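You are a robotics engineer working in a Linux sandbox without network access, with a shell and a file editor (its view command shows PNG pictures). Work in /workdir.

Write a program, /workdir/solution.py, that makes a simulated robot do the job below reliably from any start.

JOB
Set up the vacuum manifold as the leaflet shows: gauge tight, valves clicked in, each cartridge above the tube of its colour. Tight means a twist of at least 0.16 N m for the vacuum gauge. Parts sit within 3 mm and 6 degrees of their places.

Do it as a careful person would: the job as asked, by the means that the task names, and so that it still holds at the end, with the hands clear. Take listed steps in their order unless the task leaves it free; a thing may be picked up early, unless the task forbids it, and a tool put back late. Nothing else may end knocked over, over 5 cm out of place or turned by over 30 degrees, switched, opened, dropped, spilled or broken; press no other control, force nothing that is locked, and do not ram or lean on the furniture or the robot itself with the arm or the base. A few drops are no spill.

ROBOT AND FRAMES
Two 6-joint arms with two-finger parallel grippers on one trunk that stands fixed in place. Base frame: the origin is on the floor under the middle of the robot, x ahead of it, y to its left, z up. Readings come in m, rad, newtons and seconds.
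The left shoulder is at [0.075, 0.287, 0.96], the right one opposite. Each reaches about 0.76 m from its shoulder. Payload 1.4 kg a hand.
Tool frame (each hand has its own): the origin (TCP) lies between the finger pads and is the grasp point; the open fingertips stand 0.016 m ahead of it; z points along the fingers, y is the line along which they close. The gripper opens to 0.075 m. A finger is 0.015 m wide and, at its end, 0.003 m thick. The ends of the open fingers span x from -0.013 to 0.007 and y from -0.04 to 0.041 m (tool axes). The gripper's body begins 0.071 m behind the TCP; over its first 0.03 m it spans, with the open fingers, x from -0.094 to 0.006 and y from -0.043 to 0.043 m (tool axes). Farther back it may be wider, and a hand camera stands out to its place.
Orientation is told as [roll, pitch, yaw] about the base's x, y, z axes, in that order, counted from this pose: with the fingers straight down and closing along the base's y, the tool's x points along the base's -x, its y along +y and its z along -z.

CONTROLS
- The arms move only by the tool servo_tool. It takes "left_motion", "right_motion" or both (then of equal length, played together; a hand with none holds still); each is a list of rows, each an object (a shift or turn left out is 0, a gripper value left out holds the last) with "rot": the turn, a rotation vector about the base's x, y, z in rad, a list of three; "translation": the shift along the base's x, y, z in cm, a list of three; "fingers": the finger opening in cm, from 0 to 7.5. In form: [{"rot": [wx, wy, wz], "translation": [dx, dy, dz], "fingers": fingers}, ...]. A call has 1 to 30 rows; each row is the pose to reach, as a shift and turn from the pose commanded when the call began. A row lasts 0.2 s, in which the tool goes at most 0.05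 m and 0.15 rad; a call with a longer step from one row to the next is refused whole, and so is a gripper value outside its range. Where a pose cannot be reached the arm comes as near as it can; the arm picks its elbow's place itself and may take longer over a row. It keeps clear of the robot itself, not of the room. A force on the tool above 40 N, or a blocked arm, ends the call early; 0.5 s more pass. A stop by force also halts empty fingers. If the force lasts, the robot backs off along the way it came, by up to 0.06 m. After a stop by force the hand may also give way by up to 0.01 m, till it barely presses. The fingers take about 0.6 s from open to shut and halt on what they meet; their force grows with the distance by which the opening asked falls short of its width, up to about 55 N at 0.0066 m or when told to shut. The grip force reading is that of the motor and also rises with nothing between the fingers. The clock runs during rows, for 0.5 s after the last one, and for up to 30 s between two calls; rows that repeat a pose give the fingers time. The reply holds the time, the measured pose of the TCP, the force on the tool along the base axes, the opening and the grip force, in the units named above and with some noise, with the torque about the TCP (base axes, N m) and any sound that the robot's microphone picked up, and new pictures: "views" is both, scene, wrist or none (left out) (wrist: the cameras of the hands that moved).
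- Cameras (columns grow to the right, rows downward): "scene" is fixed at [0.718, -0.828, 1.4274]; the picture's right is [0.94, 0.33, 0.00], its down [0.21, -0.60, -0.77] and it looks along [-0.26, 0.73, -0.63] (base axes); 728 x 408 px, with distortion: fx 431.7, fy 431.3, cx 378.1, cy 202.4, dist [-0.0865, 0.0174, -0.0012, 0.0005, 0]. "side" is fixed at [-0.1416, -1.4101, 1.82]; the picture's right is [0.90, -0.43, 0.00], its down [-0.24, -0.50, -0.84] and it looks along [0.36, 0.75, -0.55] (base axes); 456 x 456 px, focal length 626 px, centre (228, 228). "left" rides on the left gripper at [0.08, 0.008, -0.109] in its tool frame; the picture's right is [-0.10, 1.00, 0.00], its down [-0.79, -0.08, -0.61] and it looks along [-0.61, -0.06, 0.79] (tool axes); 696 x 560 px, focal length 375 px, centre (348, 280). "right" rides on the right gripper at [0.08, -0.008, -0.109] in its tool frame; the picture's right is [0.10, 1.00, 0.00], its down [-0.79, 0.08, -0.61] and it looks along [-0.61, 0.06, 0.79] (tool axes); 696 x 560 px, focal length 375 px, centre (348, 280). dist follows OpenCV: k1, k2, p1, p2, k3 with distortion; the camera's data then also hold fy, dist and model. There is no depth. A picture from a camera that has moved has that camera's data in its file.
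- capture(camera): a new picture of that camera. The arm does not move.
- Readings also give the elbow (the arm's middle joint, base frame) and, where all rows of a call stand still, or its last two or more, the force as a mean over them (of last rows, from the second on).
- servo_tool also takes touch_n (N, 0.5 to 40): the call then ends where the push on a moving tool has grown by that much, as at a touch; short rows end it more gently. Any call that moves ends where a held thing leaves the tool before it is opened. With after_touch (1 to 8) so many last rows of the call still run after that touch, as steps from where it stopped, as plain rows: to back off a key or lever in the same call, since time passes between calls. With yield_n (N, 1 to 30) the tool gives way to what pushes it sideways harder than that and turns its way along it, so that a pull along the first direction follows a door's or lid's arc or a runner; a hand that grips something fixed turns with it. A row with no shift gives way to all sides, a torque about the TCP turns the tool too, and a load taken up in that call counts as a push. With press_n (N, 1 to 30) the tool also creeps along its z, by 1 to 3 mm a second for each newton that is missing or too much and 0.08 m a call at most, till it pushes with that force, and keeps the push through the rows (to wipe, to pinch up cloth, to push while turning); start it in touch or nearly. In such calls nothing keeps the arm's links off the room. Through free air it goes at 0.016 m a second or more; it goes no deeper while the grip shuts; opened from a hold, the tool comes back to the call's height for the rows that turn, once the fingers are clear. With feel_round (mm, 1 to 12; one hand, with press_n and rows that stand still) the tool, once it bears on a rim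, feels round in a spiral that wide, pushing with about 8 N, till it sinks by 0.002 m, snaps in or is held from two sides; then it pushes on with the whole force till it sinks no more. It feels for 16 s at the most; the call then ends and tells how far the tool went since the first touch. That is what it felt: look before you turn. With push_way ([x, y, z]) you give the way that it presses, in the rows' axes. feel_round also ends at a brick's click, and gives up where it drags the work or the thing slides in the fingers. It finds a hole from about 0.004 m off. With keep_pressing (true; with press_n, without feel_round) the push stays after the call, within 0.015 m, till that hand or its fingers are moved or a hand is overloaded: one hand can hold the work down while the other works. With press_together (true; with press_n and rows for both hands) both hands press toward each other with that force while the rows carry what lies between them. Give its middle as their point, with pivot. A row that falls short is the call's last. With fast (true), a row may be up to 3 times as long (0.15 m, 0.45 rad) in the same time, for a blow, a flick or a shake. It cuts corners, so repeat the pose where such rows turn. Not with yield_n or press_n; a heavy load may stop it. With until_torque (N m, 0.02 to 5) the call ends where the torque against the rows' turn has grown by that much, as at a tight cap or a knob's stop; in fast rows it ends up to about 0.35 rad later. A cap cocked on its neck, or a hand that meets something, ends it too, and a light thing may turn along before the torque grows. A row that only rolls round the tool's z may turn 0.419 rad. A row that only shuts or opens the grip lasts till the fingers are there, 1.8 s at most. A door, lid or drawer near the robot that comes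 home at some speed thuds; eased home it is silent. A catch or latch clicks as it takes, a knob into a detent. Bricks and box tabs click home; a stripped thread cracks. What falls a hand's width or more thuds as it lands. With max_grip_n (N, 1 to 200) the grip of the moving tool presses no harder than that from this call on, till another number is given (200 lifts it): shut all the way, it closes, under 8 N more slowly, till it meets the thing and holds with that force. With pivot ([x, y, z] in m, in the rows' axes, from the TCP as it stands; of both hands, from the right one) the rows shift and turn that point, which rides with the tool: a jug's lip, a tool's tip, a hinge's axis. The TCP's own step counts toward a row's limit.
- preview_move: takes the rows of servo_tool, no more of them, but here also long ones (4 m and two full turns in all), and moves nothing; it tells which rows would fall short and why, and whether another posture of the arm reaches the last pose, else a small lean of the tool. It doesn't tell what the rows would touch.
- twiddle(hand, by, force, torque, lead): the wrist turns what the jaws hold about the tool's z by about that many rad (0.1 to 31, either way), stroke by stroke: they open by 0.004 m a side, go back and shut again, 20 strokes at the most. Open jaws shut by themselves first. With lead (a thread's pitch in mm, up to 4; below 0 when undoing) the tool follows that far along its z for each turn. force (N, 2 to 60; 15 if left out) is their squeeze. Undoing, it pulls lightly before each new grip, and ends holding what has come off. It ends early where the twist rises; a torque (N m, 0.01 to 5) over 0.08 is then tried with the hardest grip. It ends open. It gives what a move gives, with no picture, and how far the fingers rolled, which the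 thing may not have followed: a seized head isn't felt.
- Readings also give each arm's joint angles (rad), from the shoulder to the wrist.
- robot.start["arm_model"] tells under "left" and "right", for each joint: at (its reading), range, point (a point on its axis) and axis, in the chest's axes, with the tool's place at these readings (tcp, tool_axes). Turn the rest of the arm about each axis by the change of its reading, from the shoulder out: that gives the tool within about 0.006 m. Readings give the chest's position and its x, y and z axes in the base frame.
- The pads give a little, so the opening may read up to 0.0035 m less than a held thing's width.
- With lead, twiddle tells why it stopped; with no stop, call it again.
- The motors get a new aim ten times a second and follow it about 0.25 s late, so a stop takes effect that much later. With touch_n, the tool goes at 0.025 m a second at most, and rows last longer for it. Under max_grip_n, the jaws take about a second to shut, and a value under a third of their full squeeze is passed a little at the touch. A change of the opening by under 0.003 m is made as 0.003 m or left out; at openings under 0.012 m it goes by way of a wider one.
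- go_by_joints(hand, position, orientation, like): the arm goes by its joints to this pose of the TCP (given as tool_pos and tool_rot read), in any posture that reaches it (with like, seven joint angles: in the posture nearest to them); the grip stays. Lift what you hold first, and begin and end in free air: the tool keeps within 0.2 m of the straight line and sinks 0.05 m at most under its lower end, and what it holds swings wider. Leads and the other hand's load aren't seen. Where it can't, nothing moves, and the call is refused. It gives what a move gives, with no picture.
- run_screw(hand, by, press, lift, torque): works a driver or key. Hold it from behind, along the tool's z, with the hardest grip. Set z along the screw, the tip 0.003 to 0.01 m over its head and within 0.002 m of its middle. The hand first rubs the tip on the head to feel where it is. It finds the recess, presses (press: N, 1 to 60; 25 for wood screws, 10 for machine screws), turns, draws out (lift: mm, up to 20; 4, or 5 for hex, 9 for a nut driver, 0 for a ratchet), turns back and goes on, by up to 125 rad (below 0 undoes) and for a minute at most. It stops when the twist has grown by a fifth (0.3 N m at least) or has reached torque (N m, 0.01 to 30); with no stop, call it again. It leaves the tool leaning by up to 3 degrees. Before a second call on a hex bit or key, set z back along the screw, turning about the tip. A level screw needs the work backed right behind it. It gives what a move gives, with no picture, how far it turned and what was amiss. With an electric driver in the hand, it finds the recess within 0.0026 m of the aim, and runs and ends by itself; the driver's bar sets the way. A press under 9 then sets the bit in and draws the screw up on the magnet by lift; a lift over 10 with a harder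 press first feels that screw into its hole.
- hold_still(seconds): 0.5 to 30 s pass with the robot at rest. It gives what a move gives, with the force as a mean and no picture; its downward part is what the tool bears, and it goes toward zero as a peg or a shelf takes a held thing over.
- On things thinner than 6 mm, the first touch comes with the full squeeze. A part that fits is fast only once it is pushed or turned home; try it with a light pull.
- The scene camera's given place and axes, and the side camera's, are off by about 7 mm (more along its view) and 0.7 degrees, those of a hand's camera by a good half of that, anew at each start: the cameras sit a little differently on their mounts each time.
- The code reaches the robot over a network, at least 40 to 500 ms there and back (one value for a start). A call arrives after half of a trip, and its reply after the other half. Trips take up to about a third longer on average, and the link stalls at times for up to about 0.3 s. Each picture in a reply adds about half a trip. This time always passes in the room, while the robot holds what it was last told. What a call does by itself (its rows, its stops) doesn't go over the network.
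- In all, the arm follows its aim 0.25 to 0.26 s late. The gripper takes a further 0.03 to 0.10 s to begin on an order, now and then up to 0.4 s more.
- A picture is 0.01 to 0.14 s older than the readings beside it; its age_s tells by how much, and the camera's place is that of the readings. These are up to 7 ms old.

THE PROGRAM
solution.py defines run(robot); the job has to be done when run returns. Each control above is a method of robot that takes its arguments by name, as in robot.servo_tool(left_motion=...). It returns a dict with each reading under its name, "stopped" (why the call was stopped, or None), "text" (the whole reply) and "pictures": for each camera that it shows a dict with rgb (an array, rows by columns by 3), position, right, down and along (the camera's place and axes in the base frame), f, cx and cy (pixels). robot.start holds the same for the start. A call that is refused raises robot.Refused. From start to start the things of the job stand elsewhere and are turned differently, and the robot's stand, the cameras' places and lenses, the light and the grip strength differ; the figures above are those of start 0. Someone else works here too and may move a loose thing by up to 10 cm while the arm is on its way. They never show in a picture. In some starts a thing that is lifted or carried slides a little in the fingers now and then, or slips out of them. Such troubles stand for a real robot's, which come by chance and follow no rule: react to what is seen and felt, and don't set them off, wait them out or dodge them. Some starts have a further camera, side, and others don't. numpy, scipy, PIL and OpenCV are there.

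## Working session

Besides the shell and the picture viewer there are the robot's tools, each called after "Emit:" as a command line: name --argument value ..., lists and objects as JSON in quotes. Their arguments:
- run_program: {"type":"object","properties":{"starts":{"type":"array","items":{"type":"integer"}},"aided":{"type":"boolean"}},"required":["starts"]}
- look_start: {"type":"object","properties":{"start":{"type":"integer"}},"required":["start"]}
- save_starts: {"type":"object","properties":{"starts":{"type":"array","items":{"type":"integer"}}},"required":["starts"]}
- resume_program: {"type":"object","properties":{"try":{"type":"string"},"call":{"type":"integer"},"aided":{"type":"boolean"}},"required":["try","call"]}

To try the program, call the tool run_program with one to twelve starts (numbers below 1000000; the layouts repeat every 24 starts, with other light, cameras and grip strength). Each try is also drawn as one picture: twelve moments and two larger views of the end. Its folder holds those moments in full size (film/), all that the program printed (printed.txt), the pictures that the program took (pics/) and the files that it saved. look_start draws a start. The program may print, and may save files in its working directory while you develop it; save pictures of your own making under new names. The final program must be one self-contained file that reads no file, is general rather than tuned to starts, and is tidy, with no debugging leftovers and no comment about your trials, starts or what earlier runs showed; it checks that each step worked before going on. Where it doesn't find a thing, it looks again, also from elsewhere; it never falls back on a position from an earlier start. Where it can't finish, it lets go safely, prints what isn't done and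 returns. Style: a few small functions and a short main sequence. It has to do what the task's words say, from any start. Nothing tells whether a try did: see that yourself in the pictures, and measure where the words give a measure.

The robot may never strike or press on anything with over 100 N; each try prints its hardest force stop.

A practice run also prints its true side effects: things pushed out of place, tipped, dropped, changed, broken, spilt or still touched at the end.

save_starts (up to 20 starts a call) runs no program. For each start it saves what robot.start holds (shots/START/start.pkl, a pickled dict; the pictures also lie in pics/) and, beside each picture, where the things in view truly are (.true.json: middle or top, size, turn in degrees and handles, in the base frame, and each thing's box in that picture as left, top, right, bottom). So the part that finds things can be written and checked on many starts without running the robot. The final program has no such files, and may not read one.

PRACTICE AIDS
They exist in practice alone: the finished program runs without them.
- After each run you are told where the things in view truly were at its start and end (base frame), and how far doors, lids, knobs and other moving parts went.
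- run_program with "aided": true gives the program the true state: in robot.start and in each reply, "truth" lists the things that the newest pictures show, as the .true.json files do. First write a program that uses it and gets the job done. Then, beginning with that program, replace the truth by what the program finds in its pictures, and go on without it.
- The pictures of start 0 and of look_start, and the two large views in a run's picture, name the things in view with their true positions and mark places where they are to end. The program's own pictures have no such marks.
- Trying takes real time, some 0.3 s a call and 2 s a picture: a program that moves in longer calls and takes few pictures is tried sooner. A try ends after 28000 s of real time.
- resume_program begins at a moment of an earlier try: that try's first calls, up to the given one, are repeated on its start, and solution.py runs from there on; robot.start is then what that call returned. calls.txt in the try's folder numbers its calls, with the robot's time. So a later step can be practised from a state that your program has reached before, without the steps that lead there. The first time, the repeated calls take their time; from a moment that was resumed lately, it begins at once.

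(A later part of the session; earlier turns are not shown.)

```bash
cd /workdir; cat src/d_vision.py src/d_vision2.py src/d_vision3.py
```

```text
# ---------------------------------------------------------------- pictures

HUES = {"red": (0.82, -0.40, -0.42), "yellow": (0.55, 0.24, -0.79), "green": (-0.50, 0.81, -0.31),
        "blue": (-0.62, -0.15, 0.77), "purple": (0.20, -0.78, 0.58)}
STAND_DOUBT = np.array([1e-4, 1e-4, 0.01, 0.02, 0.02, 1e-4])
MOUNT_DOUBT = np.r_[0.003, 0.003, 0.006, [0.006] * 3]
OFFSET_DOUBT = np.array([0.04, 0.02, 0.02, 0.08, 0.04, 0.04])
SAG_DOUBT = np.array([0.003, 0.001, 0.002, 0.008, 0.008, 0.008])
PLAY_DOUBT = np.full(6, 0.002)
RESIDUE_DOUBT = np.full(6, 0.0012)


class Calibration:
    """How the robot truly stands against its readings: its lean, the cameras' mounts, the joints' errors."""

    doubt = np.r_[STAND_DOUBT, np.tile(np.r_[MOUNT_DOUBT, OFFSET_DOUBT, SAG_DOUBT, PLAY_DOUBT], 2)]
    first = {"left": 6, "right": 30}

    def __init__(self):
        self.values = np.zeros(len(self.doubt))

    def stand(self):
        return nudge(self.values[:6])

    def mount(self, side):
        return MOUNTS[side] @ nudge(self.values[self.first[side]:][:6])

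    def error(self, side, terms):
        return terms @ self.values[self.first[side] + 6:][:18]


def error_terms(side, q, play):
    return np.hstack([np.eye(6), np.diag(gravity(side, q)), np.diag(play)])


class View:
    """A hand camera's picture with the arm's joint readings."""

    def __init__(self, calibration, side, picture, q, play, gap):
        self.calibration, self.side, self.gap = calibration, side, gap
        self.rgb, self.f = cv2.GaussianBlur(balanced(np.asarray(picture["rgb"])), (0, 0), 0.6), picture["f"]
        self.centre = np.array([picture["cx"], picture["cy"]]) - 0.5
        self.q, self.terms, self.residue, self.blockers = q, error_terms(side, q, play), np.zeros(6), []
        self.fingers = [Thing(FINGERS[s], shift(y=s * gap / 2), FIXED, holder=self) for s in (1, -1)]
        self.update()

    def update(self):
        self.joints = self.q + self.calibration.error(self.side, self.terms) + self.residue
        self.pose = self.calibration.stand() @ forward(self.side, self.joints)
        self.camera = self.pose @ self.calibration.mount(self.side)

    def project(self, points):
        p = apply(inv(self.camera), points)
        return p[..., :2] / np.maximum(p[..., 2:], 0.01) * self.f + self.centre

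    def rays(self, pixels):
        return unit(np.column_stack([(pixels - self.centre) / self.f, np.ones(len(pixels))]) @ self.camera[:3, :3].T)

    def shows(self, points, others=(), held=False):
        """Which of the points are in the picture, and hidden by neither the hand nor the other things."""
        pixels = self.project(points)
        shown = ((pixels > 3) & (pixels < np.array(self.rgb.shape[1::-1]) - 4)).all(-1)
        if not held:
            shown[shown] = self.free[tuple(pixels[shown].astype(int).T[::-1])] > 0
        for other in [*others, *self.blockers, *self.fingers * held]:
            shown[shown] = ~other.hides(self.camera[:3, 3], points[shown])
        return shown

    def sample(self, pixels):
        x, y = np.moveaxis(pixels.astype(np.float32), -1, 0)
        return cv2.remap(self.rgb, x, y, cv2.INTER_LINEAR, borderMode=cv2.BORDER_REPLICATE).astype(np.float32)

    def beside(self, things, above=0.0):
        """The mask of where the things' solids that rise above a height are not."""
        mask = np.ones(self.rgb.shape[:2], np.uint8)
        for thing in things:
            for corners in (apply(thing.pose, corners) for _, corners in thing.shape.solids if not thing.shape.clear):
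                if corners[:, 2].max() > above and apply(inv(self.camera), corners)[:, 2].max() > 0:
                    cv2.fillConvexPoly(mask, cv2.convexHull(self.project(corners).astype(np.int32)), 0)
        return mask

    @cached_property
    def free(self):
        """Where the hand itself doesn't hide the scene."""
        return cv2.erode(self.beside(self.fingers + [Thing(PALM, self.pose)]), np.ones((9, 9), np.uint8))


def channel(rgb, look):
    r, g, b = cv2.split(rgb)
    if look in HUES:
        along, across = (cv2.transform(rgb, np.array([way])) for way in (HUES[look], unit(np.cross(HUES[look], [1, 1, 1]))))
        return np.maximum(along - 1.1 * np.abs(across), 0)
    return cv2.min(cv2.min(r, g), b) - 2 * cv2.max(cv2.max(r, g), b) if look == "dark" else (r + g + b) / 3


def balanced(rgb):
    """The picture without its colour cast: most of what is bright in it is grey or white."""
    pixels = rgb[::4, ::4].reshape(-1, 3) + 1.0
    grey = pixels.mean(1, keepdims=True)
    cast = np.median((pixels / grey)[grey[:, 0] >= np.percentile(grey, 60)], axis=0)
    return cv2.transform(rgb, np.diag(1 / cast))


# ---------------------------------------------------------------- fitting shapes to pictures

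FIXED = np.full(6, 1e-6)
UPRIGHT = np.array([0.02, 0.02, 0.0002, 0.001, 0.001, 0.2])
UNSURE = np.array([0.02, 0.02, 0.01, 0.02, 0.02, 0.2])
SEATED = np.array([0.001, 0.001, 0.001, 0.02, 0.02, 0.01])
SNUG = np.array([0.0003, 0.0003, 0.0003, 0.005, 0.005, 0.001])
KNOWN = np.array([0.001, 0.001, 0.0002, 0.001, 0.001, 0.004])
LOOSE = np.array([0.01, 0.01, 0.01, 0.15, 0.15, 0.15])


class Thing:
    """A shape with its pose: in the base frame, or in that of the tool or thing that holds it."""

    lost = fast = False
    match = seen = losses = 0
    place = source = None

    def __init__(self, shape, local, doubt=UPRIGHT, holder=None):
        self.shape, self.local, self.doubt, self.holder = shape, local, doubt, holder

    @property
    def mounted(self):
        return isinstance(self.holder, Thing)

    @property
    def root(self):
        return self.holder.root if self.mounted else self

    @property
    def pose(self):
        return self.holder.pose @ self.local if self.holder else self.local

    @property
    def centre(self):
        return apply(self.pose, self.shape.bounds.mean(0))

    def lose(self):
        self.local, self.holder, self.lost, self.fast, self.losses = self.pose, None, True, False, self.losses + 1

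    def distance(self, points, reach=0.05):
        """How far the points are from its solids, up to reach; below zero inside."""
        points, distances = apply(inv(self.pose), points), np.full(len(points), reach)
        near = ((points > self.shape.bounds[0] - reach) & (points < self.shape.bounds[1] + reach)).all(1)
        for planes, _ in self.shape.solids if near.any() else ():
            distances[near] = np.minimum(distances[near], (planes[:, :3] @ points[near].T + planes[:, 3:]).max(0))
        return distances

    def rate(self, matches, looks):
        """Notes how much of its edges the pictures bear out; each look counts about alike."""
        counts = {look: np.sum(looks == look) for look in set(looks)}
        weights = np.array([1 / (counts[look] + 0.03 * len(looks)) for look in looks])
        self.seen, self.match = len(looks), weights @ matches / max(weights.sum(), 1e-9)

    def hides(self, eye, points):
        back = inv(self.pose)
        eye, points = apply(back, eye), apply(back, points)
        hidden = np.zeros(len(points), bool)
        for planes, _ in self.shape.solids if self.shape.may_hide(eye, points) else ():
            start = points @ planes[:, :3].T + planes[:, 3] + 0.15 * MM
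            rate = (eye - points) @ planes[:, :3].T
            cross = -start / np.where(np.abs(rate) < 1e-9, 1e-9, rate)
            hidden |= np.where(rate < 0, cross, 0).max(1).clip(0) < np.where(rate >= 0, cross, 1).min(1).clip(max=1)
        return hidden


def visible_edges(view, thing, others):
    """Points on the thing's edges that the view shows, their inward normals in the picture, their looks."""
    T, eye = thing.pose, view.camera[:3, 3]
    step = 3.5 * norm(T[:3, 3] - eye) / view.f
    parts = [(np.hstack(np.broadcast_arrays(p, t, o)), [look] * len(p))
             for p, t, o, look in thing.shape.edges(apply(inv(T), eye), step)]
    rows = np.vstack([np.zeros((0, 9))] + [p[0] for p in parts])
    looks = np.array([look for p in parts for look in p[1]], str)
    points = apply(T, rows[:, :3])
    pixels = view.project(points)
    along, out = (view.project(points + 1e-4 * unit(rows[:, k:k + 3]) @ T[:3, :3].T) - pixels for k in (3, 6))
    normals = unit(along[:, ::-1] * [1, -1])
    normals *= -np.sign((normals * out).sum(1))[:, None]
    keep = view.shows(points, {thing, *others}, thing.holder is view)
    if thing.shape is VALVE:
        keep &= ~thing.hides(eye, points + 0.04 * unit(points - eye) + 0.7 * MM * unit(rows[:, 6:]) @ T[:3, :3].T)
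    return points[keep], normals[keep], looks[keep]


def edge_offsets(view, points, normals, looks, reach):
    """How far along its normal the picture shows each edge, and how distinct it is (0 to 1)."""
    steps = np.arange(-np.ceil(reach) - 2, np.ceil(reach) + 2.1, 0.5)
    offsets, strengths = np.zeros(len(points)), np.zeros(len(points))
    for look in set(looks):
        k = looks == look
        line = view.project(points[k])[:, None] + normals[k, None] * steps[:, None]
        aside = normals[k, None, ::-1] * [1, -1]
        rgb = sum(view.sample(line + d * aside) for d in (-1, 0, 1)) / 3
        values, level = channel(rgb, look), channel(rgb, "light") + 20
        slope, contrast = ((v[:, 3:-1] - v[:, 1:-3]) / np.sqrt(level[:, 2:-2] * 100) for v in (values, level))
        if look == "any":
            slope = np.abs(slope)
        if look in HUES:
            tinting = cv2.filter2D(values / level, -1, np.array([[-1, -1, 0, 0, 0, 0, 0, 1, 1]]), borderType=cv2.BORDER_REPLICATE)
            slope += 0.3 * np.abs(contrast) * np.clip(tinting[:, 2:-2] / 0.2, 0, 1)
        peaks = (slope[:, 1:-1] >= slope[:, :-2]) & (slope[:, 1:-1] > slope[:, 2:])
        merit = peaks * np.minimum(slope[:, 1:-1], 0.25) * np.exp(-(steps[3:-3] / (reach + 0.5)) ** 2)
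        best, row = merit.argmax(1), np.arange(k.sum())
        a, b, c = (slope[row, best + i] for i in range(3))
        offsets[k] = steps[3:-3][best] + 0.25 * np.clip((c - a) / np.maximum(2 * b - a - c, 1e-6), -1, 1)
        strengths[k] = (merit.max(1) > 0) * np.clip((b - 0.015) / 0.04, 0, 1)
    return offsets, strengths


def edge_equations(view, thing, others, reach):
    """Equations for the thing's motion against the camera: rows, misses (px), weights and matches."""
    points, normals, looks = visible_edges(view, thing, others)
    if thing.shape.clear:
        apart = cv2.erode(view.beside(others), None, iterations=int(reach) + 3)
        keep = (looks != "any") | (apart[tuple(view.project(points).astype(int).T[::-1])] > 0)
        points, normals, looks = points[keep], normals[keep], looks[keep]
    offsets, strengths = edge_offsets(view, points, normals, looks, reach)
    p = apply(inv(view.camera), points)
    slope = np.column_stack([normals, -(normals * p[:, :2]).sum(1) / p[:, 2]]) * view.f / p[:, 2:]
    slope = slope @ view.camera[:3, :3].T
    weights = strengths * np.where(looks == "any", 0.4, 1) * min(1, 150 / max(len(points), 1))
    return np.hstack([slope, np.cross(points, slope)]), offsets, weights, strengths * (np.abs(offsets) < 1.3), looks


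def link_equations(one, other, pixels, other_pixels):
    """The same for features that two views share: their rays have to meet."""
    a, b = one.rays(pixels), other.rays(other_pixels)
    base, across = other.camera[:3, 3] - one.camera[:3, 3], np.cross(a, b)
    depth = ((np.cross(base, b) * across).sum(1) / (across ** 2).sum(1).clip(1e-6)).clip(0.15, 2)
    slope = unit(across) * one.f / depth[:, None] / 1.5
    points = one.camera[:3, 3] + a * depth[:, None]
    return np.hstack([slope, np.cross(points, slope)]), slope @ base, np.full(len(a), min(1, 30 / len(a)))


def adjust(views, things, reaches=(6, 4, 3, 2, 1.5, 1.5), others=(), shared=(), calibrate=False, slack=1.0):
    """Fits the things' poses, the views' residues and, if asked, the arms' calibrations to the pictures."""
    calibrations = [views[0].calibration] if calibrate else []
    doubts = ([(c, c.doubt) for c in calibrations] + [(v, RESIDUE_DOUBT * slack) for v in views]
              + [(t, t.doubt) for t in things])
    ends = np.cumsum([len(doubt) for _, doubt in doubts])
    span = {owner: slice(end - len(doubt), end) for (owner, doubt), end in zip(doubts, ends)}
    prior = 1 / np.concatenate([doubt for _, doubt in doubts]) ** 2
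    x = np.concatenate([c.values for c in calibrations] + [v.residue for v in views] + [np.zeros(6 * len(things))])
    pivots = {t: np.eye(4) if isinstance(t.holder, View) else shift(*apply(t.local, t.shape.bounds.mean(0))) for t in things}
    guesses = {thing: inv(pivots[thing]) @ thing.local for thing in things}

    def motion(owner, camera=False):
        """How the tool or camera of a view, or a thing, moves with the unknowns."""
        M = np.zeros((6, len(x)))
        if isinstance(owner, Thing):
            M = motion(owner.holder) if owner.holder in span or isinstance(owner.holder, Thing) else M
            if owner in span:
                M[:, span[owner]] = adjoint(owner.pose @ inv(owner.local) @ pivots[owner])
            return M
        M[:, span[owner]] = S = adjoint(owner.calibration.stand()) @ screws(owner.side, owner.joints)
        if calibrate:
            first = Calibration.first[owner.side]
            M[:, :6], M[:, first:first + 24] = np.eye(6), np.hstack([adjoint(owner.camera) * camera, S @ owner.terms])
        return M

    for reach in reaches:
        cameras = {view: motion(view, True) for view in views}
        blocks = [(cameras[a] - cameras[b], *link_equations(a, b, *pixels)) for a, b, *pixels in shared]
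        for thing in things:
            found = {view: edge_equations(view, thing, [*things, *others], reach) for view in views}
            blocks += [(motion(thing) - cameras[view], *equations[:3]) for view, equations in found.items()]
            thing.rate(*(np.concatenate([equations[k] for equations in found.values()]) for k in (3, 4)))
        for view in views if calibrate else ():
            blocks += [(motion(finger) - cameras[view], *edge_equations(view, finger, (), 2 * reach)[:3])
                       for finger in view.fingers]
        step = robust_step(blocks, prior, x, 0.2 + 0.25 * reach)
        x = x + step
        for calibration in calibrations:
            calibration.values = x[span[calibration]]
        for view in views:
            view.residue = x[span[view]]
            view.update()
        for thing in things:
            thing.local = pivots[thing] @ nudge(x[span[thing]]) @ guesses[thing]


def robust_step(blocks, prior, x, spread):
    step = np.zeros(len(x))
    for width in (3 * spread, 1.7 * spread, spread, spread):
        H, g = np.diag(prior), -prior * x
        for M, rows, misses, weights in blocks:
            w = weights / (1 + ((misses - rows @ (M @ step)) / width) ** 2) ** 1.5 / (2 * spread) ** 2
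            H += M.T @ ((rows.T * w) @ rows) @ M
            g += M.T @ (rows.T @ (w * misses))
        step = np.linalg.solve(H, g)
    return step


def alternative(views, thing, guess, others):
    """The same thing, fitted from another first guess."""
    way = Thing(thing.shape, guess, thing.doubt, thing.holder)
    adjust(views, [way], (10, 7, 4, 2, 1.5), [other for other in others if other is not thing], slack=3)
    return way


def stem_match(views, valve, others):
    """How well the views bear out a valve's stem; nan where they hardly show it."""
    matches = []
    for view in views:
        edges = visible_edges(view, valve, others)
        stem = apply(inv(valve.pose), edges[0])[:, 2] < 8.9 * MM
        offsets, strengths = edge_offsets(view, *(column[stem] for column in edges), 2.5)
        matches += list(strengths * (np.abs(offsets) < 1.3))
    return np.mean(matches) if len(matches) > 5 else np.nan


def check_ends(views, valve, others):
    """Takes a valve as lying end for end if its stem is clearly at the other end."""
    others = [other for other in others if other is not valve]
    if (match := stem_match(views, valve, others)) < 0.5:
        way = alternative(views, valve, valve.local @ shift(z=40 * MM) @ turn(x=np.pi), others)
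        if stem_match(views, way, others) > match + 0.45:
            log("flipped")
            valve.local, valve.match = way.local, way.match


def shared_features(views):
    """Pairs of views with the pixels of the features that both show."""
    sift, found, pairs = cv2.SIFT_create(1500, contrastThreshold=0.015), [], []
    for view in views:
        keys, codes = sift.detectAndCompute(cv2.cvtColor(view.rgb, cv2.COLOR_RGB2GRAY), cv2.erode(view.free, np.ones((25, 25))))
        if len(keys) > 20:
            found.append((view, np.array([key.pt for key in keys]) - 0.25, np.sqrt(codes / codes.sum(1, keepdims=True))))
    for (one, here, codes), (other, there, other_codes) in itertools.combinations(found, 2):
        distance = np.sqrt(np.maximum(2 - 2 * codes @ other_codes.T, 0))
        best, (first, second) = distance.argmin(1), np.partition(distance, 1, axis=1)[:, :2].T
        good = (first < 0.8 * second) & (distance.argmin(0)[best] == np.arange(len(best)))
        a, b = here[good], there[best[good]]
        near = np.abs(link_equations(one, other, a, b)[1]) < 50 if len(a) else []
        if np.sum(near) >= 12:
            a, b = a[near], b[near]
            _, good = cv2.findEssentialMat(a, b, one.f, tuple(one.centre), cv2.RANSAC, 0.99, 1.0, 200)
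            if good is not None and good.sum() >= 10:
                pairs.append((one, other, a[good.ravel() > 0], b[good.ravel() > 0]))
    return pairs


# ---------------------------------------------------------------- searching the table

BENCH, BACKDROP = np.array([[0.2, -0.62], [0.8, 0.62]]), np.array([[0.55, -0.45], [0.84, 0.5]])
DECKS = {STAND: 20 * MM, COVER: 34 * MM, RACK: 4 * MM}


def slopes(views, looks, z, area, grid, others):
    """The mean gradient of each channel over the level plane z, as the views show it."""
    x, y = np.meshgrid(*(np.arange(a, b, grid, dtype=np.float32) for a, b in area.T), indexing="ij")
    totals, weight = {look: np.zeros((2, *x.shape), np.float32) for look in looks}, np.full(x.shape, 0.5, np.float32)
    for view in views:
        H = np.array([[view.f, 0, view.centre[0]], [0, view.f, view.centre[1]], [0, 0, 1]]) @ (
            inv(view.camera) @ shift(*area[0], z))[:3, [1, 0, 3]] * [grid, grid, 1]
        warp = dict(M=H, dsize=x.shape[::-1], flags=cv2.INTER_LINEAR | cv2.WARP_INVERSE_MAP)
        ex, ey, ez = (view.camera[:3, 3] - z * UP).astype(np.float32)
        shown = cv2.erode(cv2.warpPerspective(view.free & view.beside(others, z), **warp), None)
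        shown = shown / (1 + ((x - ex) ** 2 + (y - ey) ** 2) / ez ** 2)
        if shown.any():
            rgb = cv2.GaussianBlur(cv2.warpPerspective(cv2.blur(view.rgb, (2, 2), anchor=(0, 0)), **warp).astype(np.float32), (0, 0), 0.7)
            for look, total in totals.items():
                slope = np.array(np.gradient(channel(rgb, look))) / (channel(rgb, "light") + 20)
                total += shown * slope / np.sqrt((slope ** 2).sum(0) + 0.06 ** 2)
            weight += shown
    return {look: total / weight for look, total in totals.items()}


def top_outline(shape, rest):
    """The main level of the edges of a resting shape, seen from above: points, inward directions, looks."""
    edges = [(apply(rest, p), np.broadcast_to(-out, p.shape) @ rest[:3, :3].T, [look] * len(p))
             for p, _, out, look in shape.edges(apply(inv(rest), 9 * UP), 2 * MM) if look != "any" and len(p)]
    points, inward, looks = (np.concatenate(part) for part in zip(*edges))
    level = (np.abs(points[:, 2] - np.median(points[:, 2])) < 12 * MM) & ((looks != "dark") | (shape is not GAUGE))
    return points[level], unit(inward[level, :2]), looks[level]


def proposals(views, shape, rest, area, others):
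    """The likeliest poses of a shape that lies like rest, shifted and turned on the table."""
    points, inward, looks = top_outline(shape, rest)
    size = norm(points[:, :2], axis=1).max()
    grid = np.clip(size / 18, 1.5 * MM, 3 * MM)
    maps, half = slopes(views, set(looks), np.median(points[:, 2]), area, grid, others), int(size / grid) + 2
    best = yaws = np.zeros_like(maps[looks[0]][0])
    for yaw in np.linspace(0, 2 * np.pi, 1 if shape is GAUGE else max(30, 5 * half // 2), endpoint=False):
        R, score = turn(z=yaw)[:2, :2], 0
        cells = (points[:, :2] @ R.T / grid).round().astype(int) + half
        for look, axis in itertools.product(maps, (0, 1)):
            kernel = np.zeros((2 * half + 1, 2 * half + 1), np.float32)
            np.add.at(kernel, tuple(cells[looks == look].T), (inward[looks == look] @ R.T)[:, axis] / len(cells))
            score = score + cv2.filter2D(maps[look][axis], -1, kernel, borderType=cv2.BORDER_CONSTANT)
        if shape in SLIM:
            onward = (1.6 * size / grid * R[:, 0]).round().astype(int)
            score = score - np.minimum(*(np.roll(cv2.dilate(score, None), way * onward, (0, 1)) for way in (1, -1))).clip(0)
        yaws, best = np.where(score > best, yaw, yaws), np.maximum(score, best)
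    peaks = np.argwhere((best == cv2.dilate(best, np.ones((9, 9)))) & (best > 0.08))
    peaks = sorted(map(tuple, peaks), key=lambda cell: -best[cell])
    return (shift(*(area[0] + grid * np.array(cell))) @ turn(z=yaws[cell]) for cell in peaks)


def resting(shape, z=TABLE):
    """The pose in which a shape lies at the origin, on a level surface."""
    if shape not in SLIM:
        return shift(z=z)
    radius, length = (6.8 * MM, 40 * MM) if shape is VALVE else (8 * MM, shape.bounds[1, 2])
    return shift(z=z + radius) @ turn(y=np.pi / 2 - 0.032 * (shape in CARTRIDGES)) @ shift(z=-length / 2)


def fitted(views, thing, others, reaches=(7, 5, 3, 2, 1.5)):
    """The thing, fitted to the views that show most of it."""
    points = apply(thing.pose, thing.shape.skin[::1 + len(thing.shape.skin) // 40])
    merits = {view: view.shows(points, others).mean() ** 2 / norm(view.camera[:3, 3] - thing.centre) for view in views}
    thing.match = thing.seen = 0
    if best := sorted(filter(merits.get, views), key=merits.get)[-7:]:
        adjust(best, [thing], reaches, others, slack=0.5)
    return thing


def overlap(thing, others):
    """The part of a thing's axis that runs inside another thing."""
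    points = apply(thing.pose, np.outer(np.linspace(0.1, 0.9, 12), thing.shape.bounds[1] * UP))
    return max([np.mean(other.distance(points, MM) < 0) for other in others], default=0)


def lying(views, shape, others, area, z, doubt, count):
    """Where the views show such a shape lying at height z."""
    rest = resting(shape, z)
    ways = (Thing(shape, place @ turn(z=yaw) @ rest, doubt) for place in proposals(views, shape, rest, area, others)
            for yaw in (0, np.pi))
    free = (thing for thing in ways if overlap(thing, others) < 0.4)
    return [fitted(views, thing, others) for thing in itertools.islice(free, 2 * count)]


def standing(views, shape, others):
    """Where they show it upright in a hole of the stand."""
    holes = SLOTS if shape in TUBES else [shift(x * MM, y * MM, 10 * MM) for x, y in STAND_HOLES]
    ways = [Thing(shape, stand.pose @ hole, SEATED) for stand in others if stand.shape is STAND for hole in holes]
    return [fitted(views, thing, others, (3, 2, 1.5)) for thing in ways if overlap(thing, others) < 0.4]


def freedom(shape):
    return LOOSE if shape in SLIM and shape is not VALVE else UPRIGHT


def search(views, shape, others, last_seen):
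    """Where things of this shape are now: as last seen, on the table, in the stand, or on top of another thing."""
    doubt, count = freedom(shape), len(last_seen)
    places = [lambda: lying(views, shape, others, BACKDROP if shape is LEAFLET else BENCH, TABLE, doubt, 3 + 2 * count)]
    if shape in SLIM:
        places.insert(shape not in TUBES, lambda: standing(views, shape, others))
    for other in others if shape in SLIM or shape is GAUGE else ():
        if other.shape in DECKS:
            area = other.centre[:2] + np.array([[-0.15], [0.15]])
            places.append(partial(lying, views, shape, others, area, other.pose[2, 3] + DECKS[other.shape], LOOSE, 3))
    ways = [fitted(views, Thing(shape, pose, doubt), others) for pose in last_seen]
    for place in places:
        ways, found = sorted(ways + place(), key=lambda thing: -thing.match), []
        for thing in ways:
            if thing.match > (0.58 if shape is VALVE else 0.42) and len(found) < count and overlap(thing, others + found) < 0.3:
                found.append(thing)
        if len(found) == count and found[-1].match > 0.55:
            break
    return found


def calibrate(views):
    """Learns the arms' errors from the first views; gives the big parts."""
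    shared, things = shared_features(views), []
    adjust(views, [], (40, 20, 10, 5, 3, 2, 1.5), shared=shared, calibrate=True)
    for shape in COVER, RACK, TANK, STAND:
        for thing in sorted(lying(views, shape, things, BENCH, TABLE, UNSURE, 2), key=lambda thing: -thing.match)[:1]:
            things.append(Thing(shape, shift(*thing.pose[:2, 3], TABLE) @ turn(z=heading(thing.pose[:3, 0]))))
    adjust(views, things, (14, 10, 7, 5, 3, 2, 1.5), shared=shared, calibrate=True)
    return [thing for thing in things if thing.match > 0.45]
```

```bash
cd /workdir; cat src/e_arms.py src/f_room.py src/g_grasp.py
```

```text
# ---------------------------------------------------------------- arms

OPEN = 0.075
DITHER = np.array([0.5, 1, -1, 1, 1, 1])
WEIGHTS = {RACK: 2.0, COVER: 3.3, GAUGE: 0.6}
MOST_LAG, MOST_TURN_LAG = 0.135, 0.43


class Trouble(Exception):
    """A step didn't go as it should."""


class NoWay(Trouble):
    """The arm can't do it from where it is, or with the grip that it has."""


class Astray(Trouble):
    """Something isn't where it was thought to be."""


class Arm:
    """One arm. Its aim and its readings q are motor angles; a posture is the joints' true angles."""

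    def __init__(self, robot, side, calibration):
        self.robot, self.side, self.calibration = robot, side, calibration
        self.aim, self.opening, self.held, self.failed = joint_readings(side, robot.start), OPEN, None, []
        self.residue, self.droop, self.bias, self.heard = np.zeros(6), np.zeros(6), np.zeros(6), ""
        self.read(robot.start)

    def read(self, reply):
        self.reply, self.q, self.gap = reply, joint_readings(self.side, reply), reply[self.side + "_finger_gap"]
        self.play = np.clip((self.aim - self.q) / 0.002, -1, 1)
        self.terms = error_terms(self.side, self.q, self.play)

    @property
    def error(self):
        return self.calibration.error(self.side, self.terms) + self.residue

    @property
    def posture(self):
        return self.q + self.error

    @property
    def pose(self):
        return self.tool(self.posture)

    def tool(self, posture):
        return self.calibration.stand() @ forward(self.side, posture)

    def solve(self, pose):
        """The posture for a tool pose, or None where it is out of reach."""
        posture = inverse(self.side, inv(self.calibration.stand()) @ pose)
        return posture if posture is not None and self.leeway(posture).min() > 0 else None

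    def reach(self, pose):
        if (posture := self.solve(pose)) is None:
            raise NoWay(f"the {self.side} arm can't reach that far")
        return posture

    def leeway(self, posture):
        """How far each motor is from its stops."""
        q = posture - self.error
        return np.minimum(q - LOWER, UPPER - q) - 0.02

    def give(self, posture, force, point):
        """How far the motors have to be aimed beyond a posture to push with a force at a point of the tool."""
        return torques(self.side, posture, force, apply(self.tool(posture), point)) / STIFFNESS

    def aim_for(self, posture, push=None):
        """The aim at which the arm bears its load in a posture, and pushes with a force at a point."""
        self.bias = self.droop + (self.give(posture, *push) if push else 0)
        if self.held:
            middle = apply(self.held.local, self.held.shape.bounds.mean(0))
            self.bias = self.bias + self.give(posture, WEIGHTS.get(self.held.shape, 0) * UP, middle)
        return posture - self.calibration.error(self.side, error_terms(self.side, posture, np.zeros(6))) - self.residue + self.bias

    def body(self, posture, gap):
        frames = self.calibration.stand() @ np.array(links(self.side, posture))
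        things = [Thing(FINGERS[s], frames[6] @ shift(y=s * gap / 2)) for s in (1, -1)]
        return things + [Thing(shape, frames[link]) for link, shape in LINKS.items()]

    def play_rows(self, aims, look=False, **options):
        """Runs the motors through a list of aims, a row each."""
        for first in range(0, len(aims), 30):
            start, part = forward(self.side, self.aim), np.clip(aims[first:first + 30], LOWER, UPPER)
            rows = [{"translation": (100 * (T - start)[:3, 3]).tolist(), "rot": rotvec(T @ inv(start)).tolist(),
                     "fingers": 100 * self.opening} for T in (forward(self.side, aim) for aim in part)]
            try:
                reply = self.robot.servo_tool(views="wrist" if look else "none", **{self.side + "_motion": rows}, **options)
            except self.robot.Refused as refusal:
                raise NoWay(str(refusal)) from refusal
            self.aim, short = part[-1], "out of reach" in reply["text"]
            self.heard += reply["text"]
            self.read(reply)
            if reply["stopped"] or short:
                self.relax()
            if (part := self.held) and self.gap < 3 * MM:
                part.lose()
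                part.local, self.held, self.opening = shift(*part.centre[:2]) @ resting(part.shape), None, 20 * MM
                raise Astray(f"the {part.shape.name} has slipped out of the hand")
            if reply["stopped"]:
                raise Astray(f"the {self.side} arm was stopped: {reply['stopped']}")
            if short:
                raise NoWay(f"the {self.side} arm can't go there")

    def relax(self):
        """Aims the motors at where they are, after a call that didn't end as it was told."""
        self.aim, self.droop, self.bias = self.q, np.zeros(6), np.zeros(6)
        position, orientation, like = (self.reply[self.side + name] for name in ("_tool_pos", "_tool_rot", "_joint angles"))
        with suppress(self.robot.Refused):
            self.read(self.robot.go_by_joints(hand=self.side, position=list(position), orientation=list(orientation), like=list(like)))

    def follow(self, postures):
        """Swings through postures that have free room between them."""
        self.droop = self.residue = np.zeros(6)
        self.play_rows(paced(self.side, [self.aim] + [self.aim_for(posture) for posture in postures]))

    def glide(self, *poses, calm=True, push=None, step=8 * MM):
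        """Moves the tool along straight lines. A fading shiver at the end frees the joints from their friction."""
        path = []
        for A, B in zip([self.tool(self.aim - self.bias + self.error), *poses], poses):
            count = int(max(norm((B - A)[:3, 3]), 0.06 * norm(rotvec(B @ inv(A)))) / step) + 1
            path += [self.reach(blend(A, B, (k + 1) / count)) for k in range(count)]
        aims = spaced(self.side, [self.aim] + [self.aim_for(posture, push) for posture in path], 32 * MM)
        if calm:
            swings = np.r_[np.full(len(aims), 0.01), np.linspace(0.016, 0.005, 10), 0]
            aims = [aims[min(k, len(aims) - 1)] + DITHER * swing * (-1) ** k for k, swing in enumerate(swings)]
        self.play_rows(aims)

    def settle(self, pose, within=2 * MM):
        """Brings the tool to a pose in free air, and learns how the arm droops there."""
        for _ in range(3):
            self.glide(pose)
            log("  settle", (self.pose - pose)[:3, 3] / MM)
            if norm((self.pose - pose)[:3, 3]) < within:
                return
            self.droop = self.droop + 0.5 * (self.reach(pose) - self.posture)
        if norm((self.pose - pose)[:3, 3]) > 6 * MM:
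            self.relax()
            raise Trouble(f"something holds the {self.side} arm back")

    def strength(self, pose, point):
        """The greatest force with which a point of the tool can press down there."""
        posture = self.reach(pose)
        for force in range(34, 0, -1):
            aim = posture + self.give(posture, -force * UP, point)
            lag = inv(pose) @ self.tool(aim)
            if norm(lag[:3, 3]) < MOST_LAG and norm(rotvec(lag)) < MOST_TURN_LAG and self.leeway(aim).min() > 0:
                return force
        return 0

    def press(self, point, force):
        """Presses straight down with a point of the tool, and eases off again."""
        posture, ramp = self.posture, np.linspace(2, min(force, self.strength(self.pose, point)), int(force / 3) + 2)
        aims = [self.aim_for(posture, (-newtons * UP, point)) for newtons in np.r_[ramp, ramp[-1], ramp[-1], ramp[::-1], 2]]
        log("  press", ramp[-1])
        self.play_rows(spaced(self.side, [self.aim] + aims, 32 * MM))

    def grip(self, opening, force=200):
        self.opening = min(opening, OPEN)
        self.play_rows([self.aim] * (2 if opening else 4), max_grip_n=force)

    def look(self):
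        self.play_rows([self.aim], look=True)
        view = View(self.calibration, self.side, self.reply["pictures"][self.side], self.q, self.play, self.gap)
        view.residue = self.residue
        view.update()
        return view


def row_counts(side, path, step):
    """How many rows it takes to get to each of the aims of a path."""
    poses = [forward(side, q) for q in path]
    return np.cumsum([0] + [max(norm((B - A)[:3, 3]), 0.27 * norm(rotvec(B @ inv(A))), 1e-9) / step
                            for A, B in zip(poses, poses[1:])])


def spaced(side, path, step):
    """The aims after the first, with more between those that lie too far apart."""
    counts = np.ceil(np.diff(row_counts(side, path, step))).astype(int)
    return [q for a, b, count in zip(path, path[1:], counts) for q in np.linspace(a, b, count + 1)[1:]]


def paced(side, corners):
    """Aims along the corners, a row apart, with a gentle start and end."""
    path = np.vstack([corners[0]] + [np.linspace(a, b, 13)[1:] for a, b in zip(corners, corners[1:])])
    rows = row_counts(side, path, 35 * MM)
    pace = np.minimum(1, 0.35 * np.minimum(count := np.arange(1, np.ceil(rows[-1]) + 3), count[::-1]))
    return np.column_stack([np.interp(np.cumsum(pace) / pace.sum() * rows[-1], rows, joint) for joint in path.T])


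# ---------------------------------------------------------------- free room

FURNITURE = [Thing(Shape().box((100, 1200), (-1200, 1200), (0, 736)), np.eye(4)),
             Thing(Shape().box((-200, 130), (-350, 350), (0, 1015)).box((-200, 178), (-600, 600), (0, 875)), np.eye(4)),
             Thing(Shape().box((450, 800), (-900, -590), (0, 950)), np.eye(4))]
UNSEEN = Thing(Shape().box((250, 800), (-560, 560), (0, 855)), np.eye(4))


class Room:
    """What stands in one arm's way; squeeze is how far the arm may brush into the outlines of things."""

    def __init__(self, arm, things, other_arm, squeeze):
        self.arm, self.things = arm, things + other_arm
        self.spare = np.r_[np.full(len(things), -squeeze), np.full(len(other_arm), 30 * MM)]
        self.boxes = np.array([extent(apply(thing.pose, list(itertools.product(*thing.shape.bounds.T)))) for thing in self.things])

    def gaps(self, posture, gap, load=None):
        """The arm's distance from each of the things, up to 15 mm; load is what it holds."""
        body, gaps, reach = self.arm.body(posture, gap), np.full(len(self.things), 15 * MM), 15 * MM + self.spare
        if load:
            body.append(Thing(load.shape, body[2].pose @ load.local))
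        for piece in body:
            points = apply(piece.pose, piece.shape.skin)
            low, high = extent(points)
            for k in np.flatnonzero(np.maximum(low - self.boxes[:, 1], self.boxes[:, 0] - high).max(1) < reach):
                gaps[k] = min(gaps[k], self.things[k].distance(points, reach[k]).min() - self.spare[k])
        return gaps

    def route(self, goal):
        """Postures that lead freely to the goal, a short way through some random ones; or None."""
        arm, random = self.arm, np.random.default_rng(0)
        gaps = partial(self.gaps, gap=max(arm.gap, arm.opening), load=arm.held)
        ends, levers = np.array([arm.posture, goal]), np.array([0.5, 0.5, 0.4, 0.25, 0.2, 0.12])
        needs = np.array([gaps(end) - 2 * MM for end in ends])
        if (needs[1][self.spare > 0] < 0).any():
            return None

        def free(posture):
            need = (needs + 0.1 * norm((posture - ends) * levers, axis=1)[:, None]).min(0).clip(max=13 * MM)
            return (gaps(posture) > need).all()

        def open_way(a, b):
            count = int(np.abs((b - a) * levers).sum() / (20 * MM)) + 2
            return all(free(a + part * (b - a)) for part in random.permutation(np.arange(1, count) / count))

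        lifted = (arm.solve(shift(z=height) @ arm.tool(end)) for end in ends for height in (0.03, 0.06, 0.09, 0.12, 0.16))
        raised = (np.r_[end[0], q, end[4:]] for end in ends for q in ((0.1, 1.8, 1.4), (0.3, 1.5, 1.3), (0.2, 1.5, 0.8)))
        midway = (blend(*map(arm.tool, ends), part) for part in np.linspace(0, 1, 5))
        high = (arm.solve(shift(z=height - pose[2, 3]) @ pose) for pose in midway for height in (0.95, 1.02, 1.09))
        nodes, known = [*ends, *(node for node in (*lifted, *raised, *high) if node is not None and free(node))], {}
        for spread in 0, 0.03, 0.05, 0.08, 0.12:
            for part in random.uniform(-0.2, 1.2, 40 if spread else 0).clip(0, 1):
                node = ends[0] + part * (ends[1] - ends[0]) + spread * (random.normal(size=6) * 0.6 - (0, 0.8, 0.5, 0, 0, 0)) / levers
                if arm.leeway(node).min() > 0.05 and free(node):
                    nodes.append(node)
            lengths = cdist(*[np.array(nodes) * levers] * 2) + 0.01
            for _ in range(400):
                for edge in (edge for edge in known if not known[edge]):
                    lengths[edge] = lengths[edge[::-1]] = np.inf
                before, way = dijkstra(lengths, indices=1, return_predecessors=True)[1], [0]
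                while before[way[-1]] >= 0:
                    way.append(before[way[-1]])
                for edge in zip(way, way[1:]):
                    known[edge] = known.get(edge) or open_way(nodes[edge[0]], nodes[edge[1]])
                    if not known[edge]:
                        break
                else:
                    if way[-1] == 1:
                        return [nodes[k] for k in way[1:]]
                    break
        return None


def extent(points):
    return points.min(0), points.max(0)


# ---------------------------------------------------------------- planning grips

BACK, SAFE = 45 * MM, 3.5
Hold = namedtuple("Hold", "cost grip point width")
Station = namedtuple("Station", "cost tool opening part short")
Plan = namedtuple("Plan", "cost room part hold pick put")
COST = itemgetter(0)
ASKEW = sorted(((yaw / 18) ** 2 + (roll / 12) ** 2, np.radians(yaw), np.radians(roll))
               for yaw in (0, -14, 14, -28, 28, -45, 45) for roll in (0, -8, 8, -16, 16, -24, 24, -32, 32))


def holds(shape):
    """The ways to hold a shape: how awkward, the tool's pose in its axes, the point and the width held."""
    def ways(points, turns, leans, width, depth, cost=0.0):
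        return [Hold(cost + (lean / 70) ** 2, shift(*point) @ way @ turn(y=np.radians(lean)) @ DOWN @ shift(MM, 0, -depth * MM),
                     point, width * MM) for point in np.array(points) * MM for way in turns for lean in leans]

    upright, level = range(-40, 41, 10), [np.eye(4)]
    along, across = [np.eye(4), turn(z=np.pi)], [turn(z=np.pi / 2), turn(z=-np.pi / 2)]
    if shape is TANK:
        return ways([(0, y, 88) for y in (-43.5, 43.5)], along, upright, 8, 2)
    if shape is RACK:
        return ways([(x, 0, 80) for x in (-95, 95)], across, upright, 10, 4)
    if shape is COVER:
        return [hold for x in range(-60, 61, 20) for hold in ways([(x, 0, 43)], along, upright, 26, 9.5, (x / 30) ** 2)]
    if shape is GAUGE:
        return ways([(0, 0, 22)], level, range(-50, 51, 10), 35.6, 7)
    if shape in TUBES:
        return ways([(0, 0, 68)], level, range(-50, 51, 10), 16, 6) + ways([(0, 0, 60)], level, (-65, -90, 90), 16, 9, 2)
    leans = -55, -65, -75, -90, -105, -120, -130, 55, 70, 90, 110, 130
    if shape is VALVE:
        endwise = partial(ways, turns=[turn(x=s * np.pi / 2) @ turn(y=-np.pi / 2) for s in (1, -1)], width=31, depth=9)
        return (ways([(0, 0, 21)], level, leans, 14, 9) + ways([(0, 0, 24)], level, upright, 14, 9)
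                + endwise([(0, 0, 15.5)], leans=range(-60, 61, 15), cost=6)
                + endwise([(0, -4, 15.5), (0, 4, 15.5)], leans=range(-30, 31, 15), cost=8))
    return [hold for z, cost in ((26, 0), (40, 0.5), (58, 1.5)) for hold in ways([(0, 0, z)], level, leans, 14, 9, cost)]


def spins(shape, pose):
    """The turns about its own axis that make no difference to a shape in that pose."""
    if shape in (TANK, RACK, COVER):
        return [pose @ turn(z=spin) for spin in (0, np.pi)[:1 + (shape is RACK)]]
    if pose[2, 2] > 0.9:
        return [pose @ turn(z=spin) for spin in np.arange(24) * np.pi / 12]
    return [frame(way * UP, pose[:3, 2], pose[:3, 3]) for way in (1, -1)]


def fingertips(tool, opening):
    return apply(tool, [(x * MM, y * (opening / 2 + 2.2 * MM), 16 * MM) for x in (-4, 6) for y in (1, -1)])


def pinches(shape, pose, hold, askew):
    """Tool poses for a hold, easiest first. A loose part may be taken askew: the closing fingers set it straight."""
    floor = pose[2, 3] + 35 * MM if shape is COVER else TABLE - 0.5 * MM
    tips = fingertips(np.eye(4), hold.width)
    starts = [(spun, spun @ hold.grip, shift(*apply(spun, hold.point))) for spun in spins(shape, pose)]
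    for cost, yaw, roll in askew:
        for spun, tool, pivot in starts:
            tool = pivot @ turn(z=yaw) @ turn(*roll * unit(np.cross(tool[:3, 1], UP))) @ inv(pivot) @ tool
            short = max(floor - apply(tool, tips)[:, 2].min(), 0) / max(-tool[2, 2], 0.01)
            if tool[2, 2] < 0.3 and short < 5.2 * MM:
                yield Station(cost, tool @ shift(z=-short), hold.width / np.cos(yaw) + 20 * MM * abs(np.tan(yaw)), spun, short)


def strain(arm, tool, rise):
    """How near a grip at this tool pose takes the arm to its stops, to full stretch or to a grip that has failed."""
    postures = []
    for pose in tool, shift(z=rise) @ tool, tool @ shift(z=-BACK):
        postures.append(arm.solve(pose))
        if postures[-1] is None:
            return np.inf
    leeway = np.min([arm.leeway(posture) for posture in postures], axis=0)
    repeats = [np.exp(-(norm((tool - old)[:3, 3]) / 0.03) ** 2 - (norm(tool[:3, :3] - old[:3, :3]) / 0.5) ** 2) for old in arm.failed]
    stretch = (0.4 / (leeway[2] + 0.08)) ** 4
    return np.sum((0.15 / leeway) ** 2) + 0.1 * np.sum((postures[0][4:] - (np.pi / 2, 0)) ** 2) + stretch + 4 * sum(repeats)


def crowding(room, tool, opening, rise):
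    """How near the arm comes to other things there; small lying parts may be nudged."""
    least = np.array([-3 * MM if thing.shape in SLIM and thing.pose[2, 2] < 0.9 else 0.3 * MM for thing in room.things])
    gaps = np.inf
    for pose in tool, tool @ shift(z=-BACK / 2), tool @ shift(z=-BACK), shift(z=rise / 2) @ tool, shift(z=rise) @ tool:
        posture = room.arm.solve(pose)
        if posture is None or ((gaps := np.minimum(gaps, room.gaps(posture, opening))) < least).any():
            return np.inf
    return 2 * np.sum(np.maximum(1 - gaps[1:] / (6 * MM), 0) ** 2)


def station(room, shape, pose, hold, limit, askew=ASKEW[:1]):
    """The easiest way, below a limit of cost, for an arm to have a part at that pose in that hold; or None."""
    rise, best = rise_from(room.things, pose), None
    ways = itertools.takewhile(lambda way: way.cost < limit, pinches(shape, pose, hold, askew))
    for way in ways:
        cost = way.cost + strain(room.arm, way.tool, rise)
        for spare, aside in (14, 0), (7, 0), (12, 4), (12, -4):
            if cost + abs(aside) / 4 < limit:
                tool, opening = way.tool @ shift(y=aside * MM), way.opening + spare * MM
                total = cost + abs(aside) / 4 + crowding(room, tool, opening, rise)
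                if total < limit:
                    limit, best = total - 0.2, way._replace(cost=total, tool=tool, opening=opening)
    return best


def rise_from(things, pose):
    """How far a part has to go up from a pose to be free of what it stands in."""
    tops = [thing.pose[2, 3] + thing.shape.bounds[1, 2] for thing in things
            if thing.shape in (TANK, COVER, STAND, VALVE) and thing.pose[2, 3] < pose[2, 3] - 2 * MM
            and (np.abs(apply(inv(thing.pose), pose[:3, 3])[:2]) < thing.shape.bounds[1, :2]).all()]
    return max(25 * MM, max(tops, default=0) + 15 * MM - pose[2, 3])


def picks(bench, parts, limit, choice=None):
    """Plans without an end: how each arm can take up each of the parts in each hold. The easiest come first."""
    plans = []
    for room, part in itertools.product([bench.room(arm, PARK) for arm in bench.arms], parts):
        lying = [way for way in ASKEW if abs(way[1]) < 0.6] if part.pose[2, 2] < 0.9 else ASKEW[:1]
        for hold in choice or holds(part.shape):
            if pick := station(room, part.shape, part.pose, hold, limit - hold.cost, ASKEW if part.shape is COVER else lying):
                hold = hold._replace(grip=hold.grip @ shift(z=-pick.short))
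                plans.append(Plan(hold.cost + pick.cost, room, part, hold, pick, None))
    return sorted(plans, key=COST)


def safest(plans):
    least = min((plan.pick.cost for plan in plans), default=0)
    return [plan for plan in plans if plan.pick.cost < least + SAFE]


def finish(plans, goal, limit):
    """The easiest of these plans that also brings the part to the goal, or None."""
    best = None
    for plan in plans:
        if plan.cost < limit and (put := station(plan.room, plan.part.shape, goal, plan.hold, limit - plan.cost)):
            limit = plan.cost + put.cost
            best = plan._replace(cost=limit, put=put)
    return best
```

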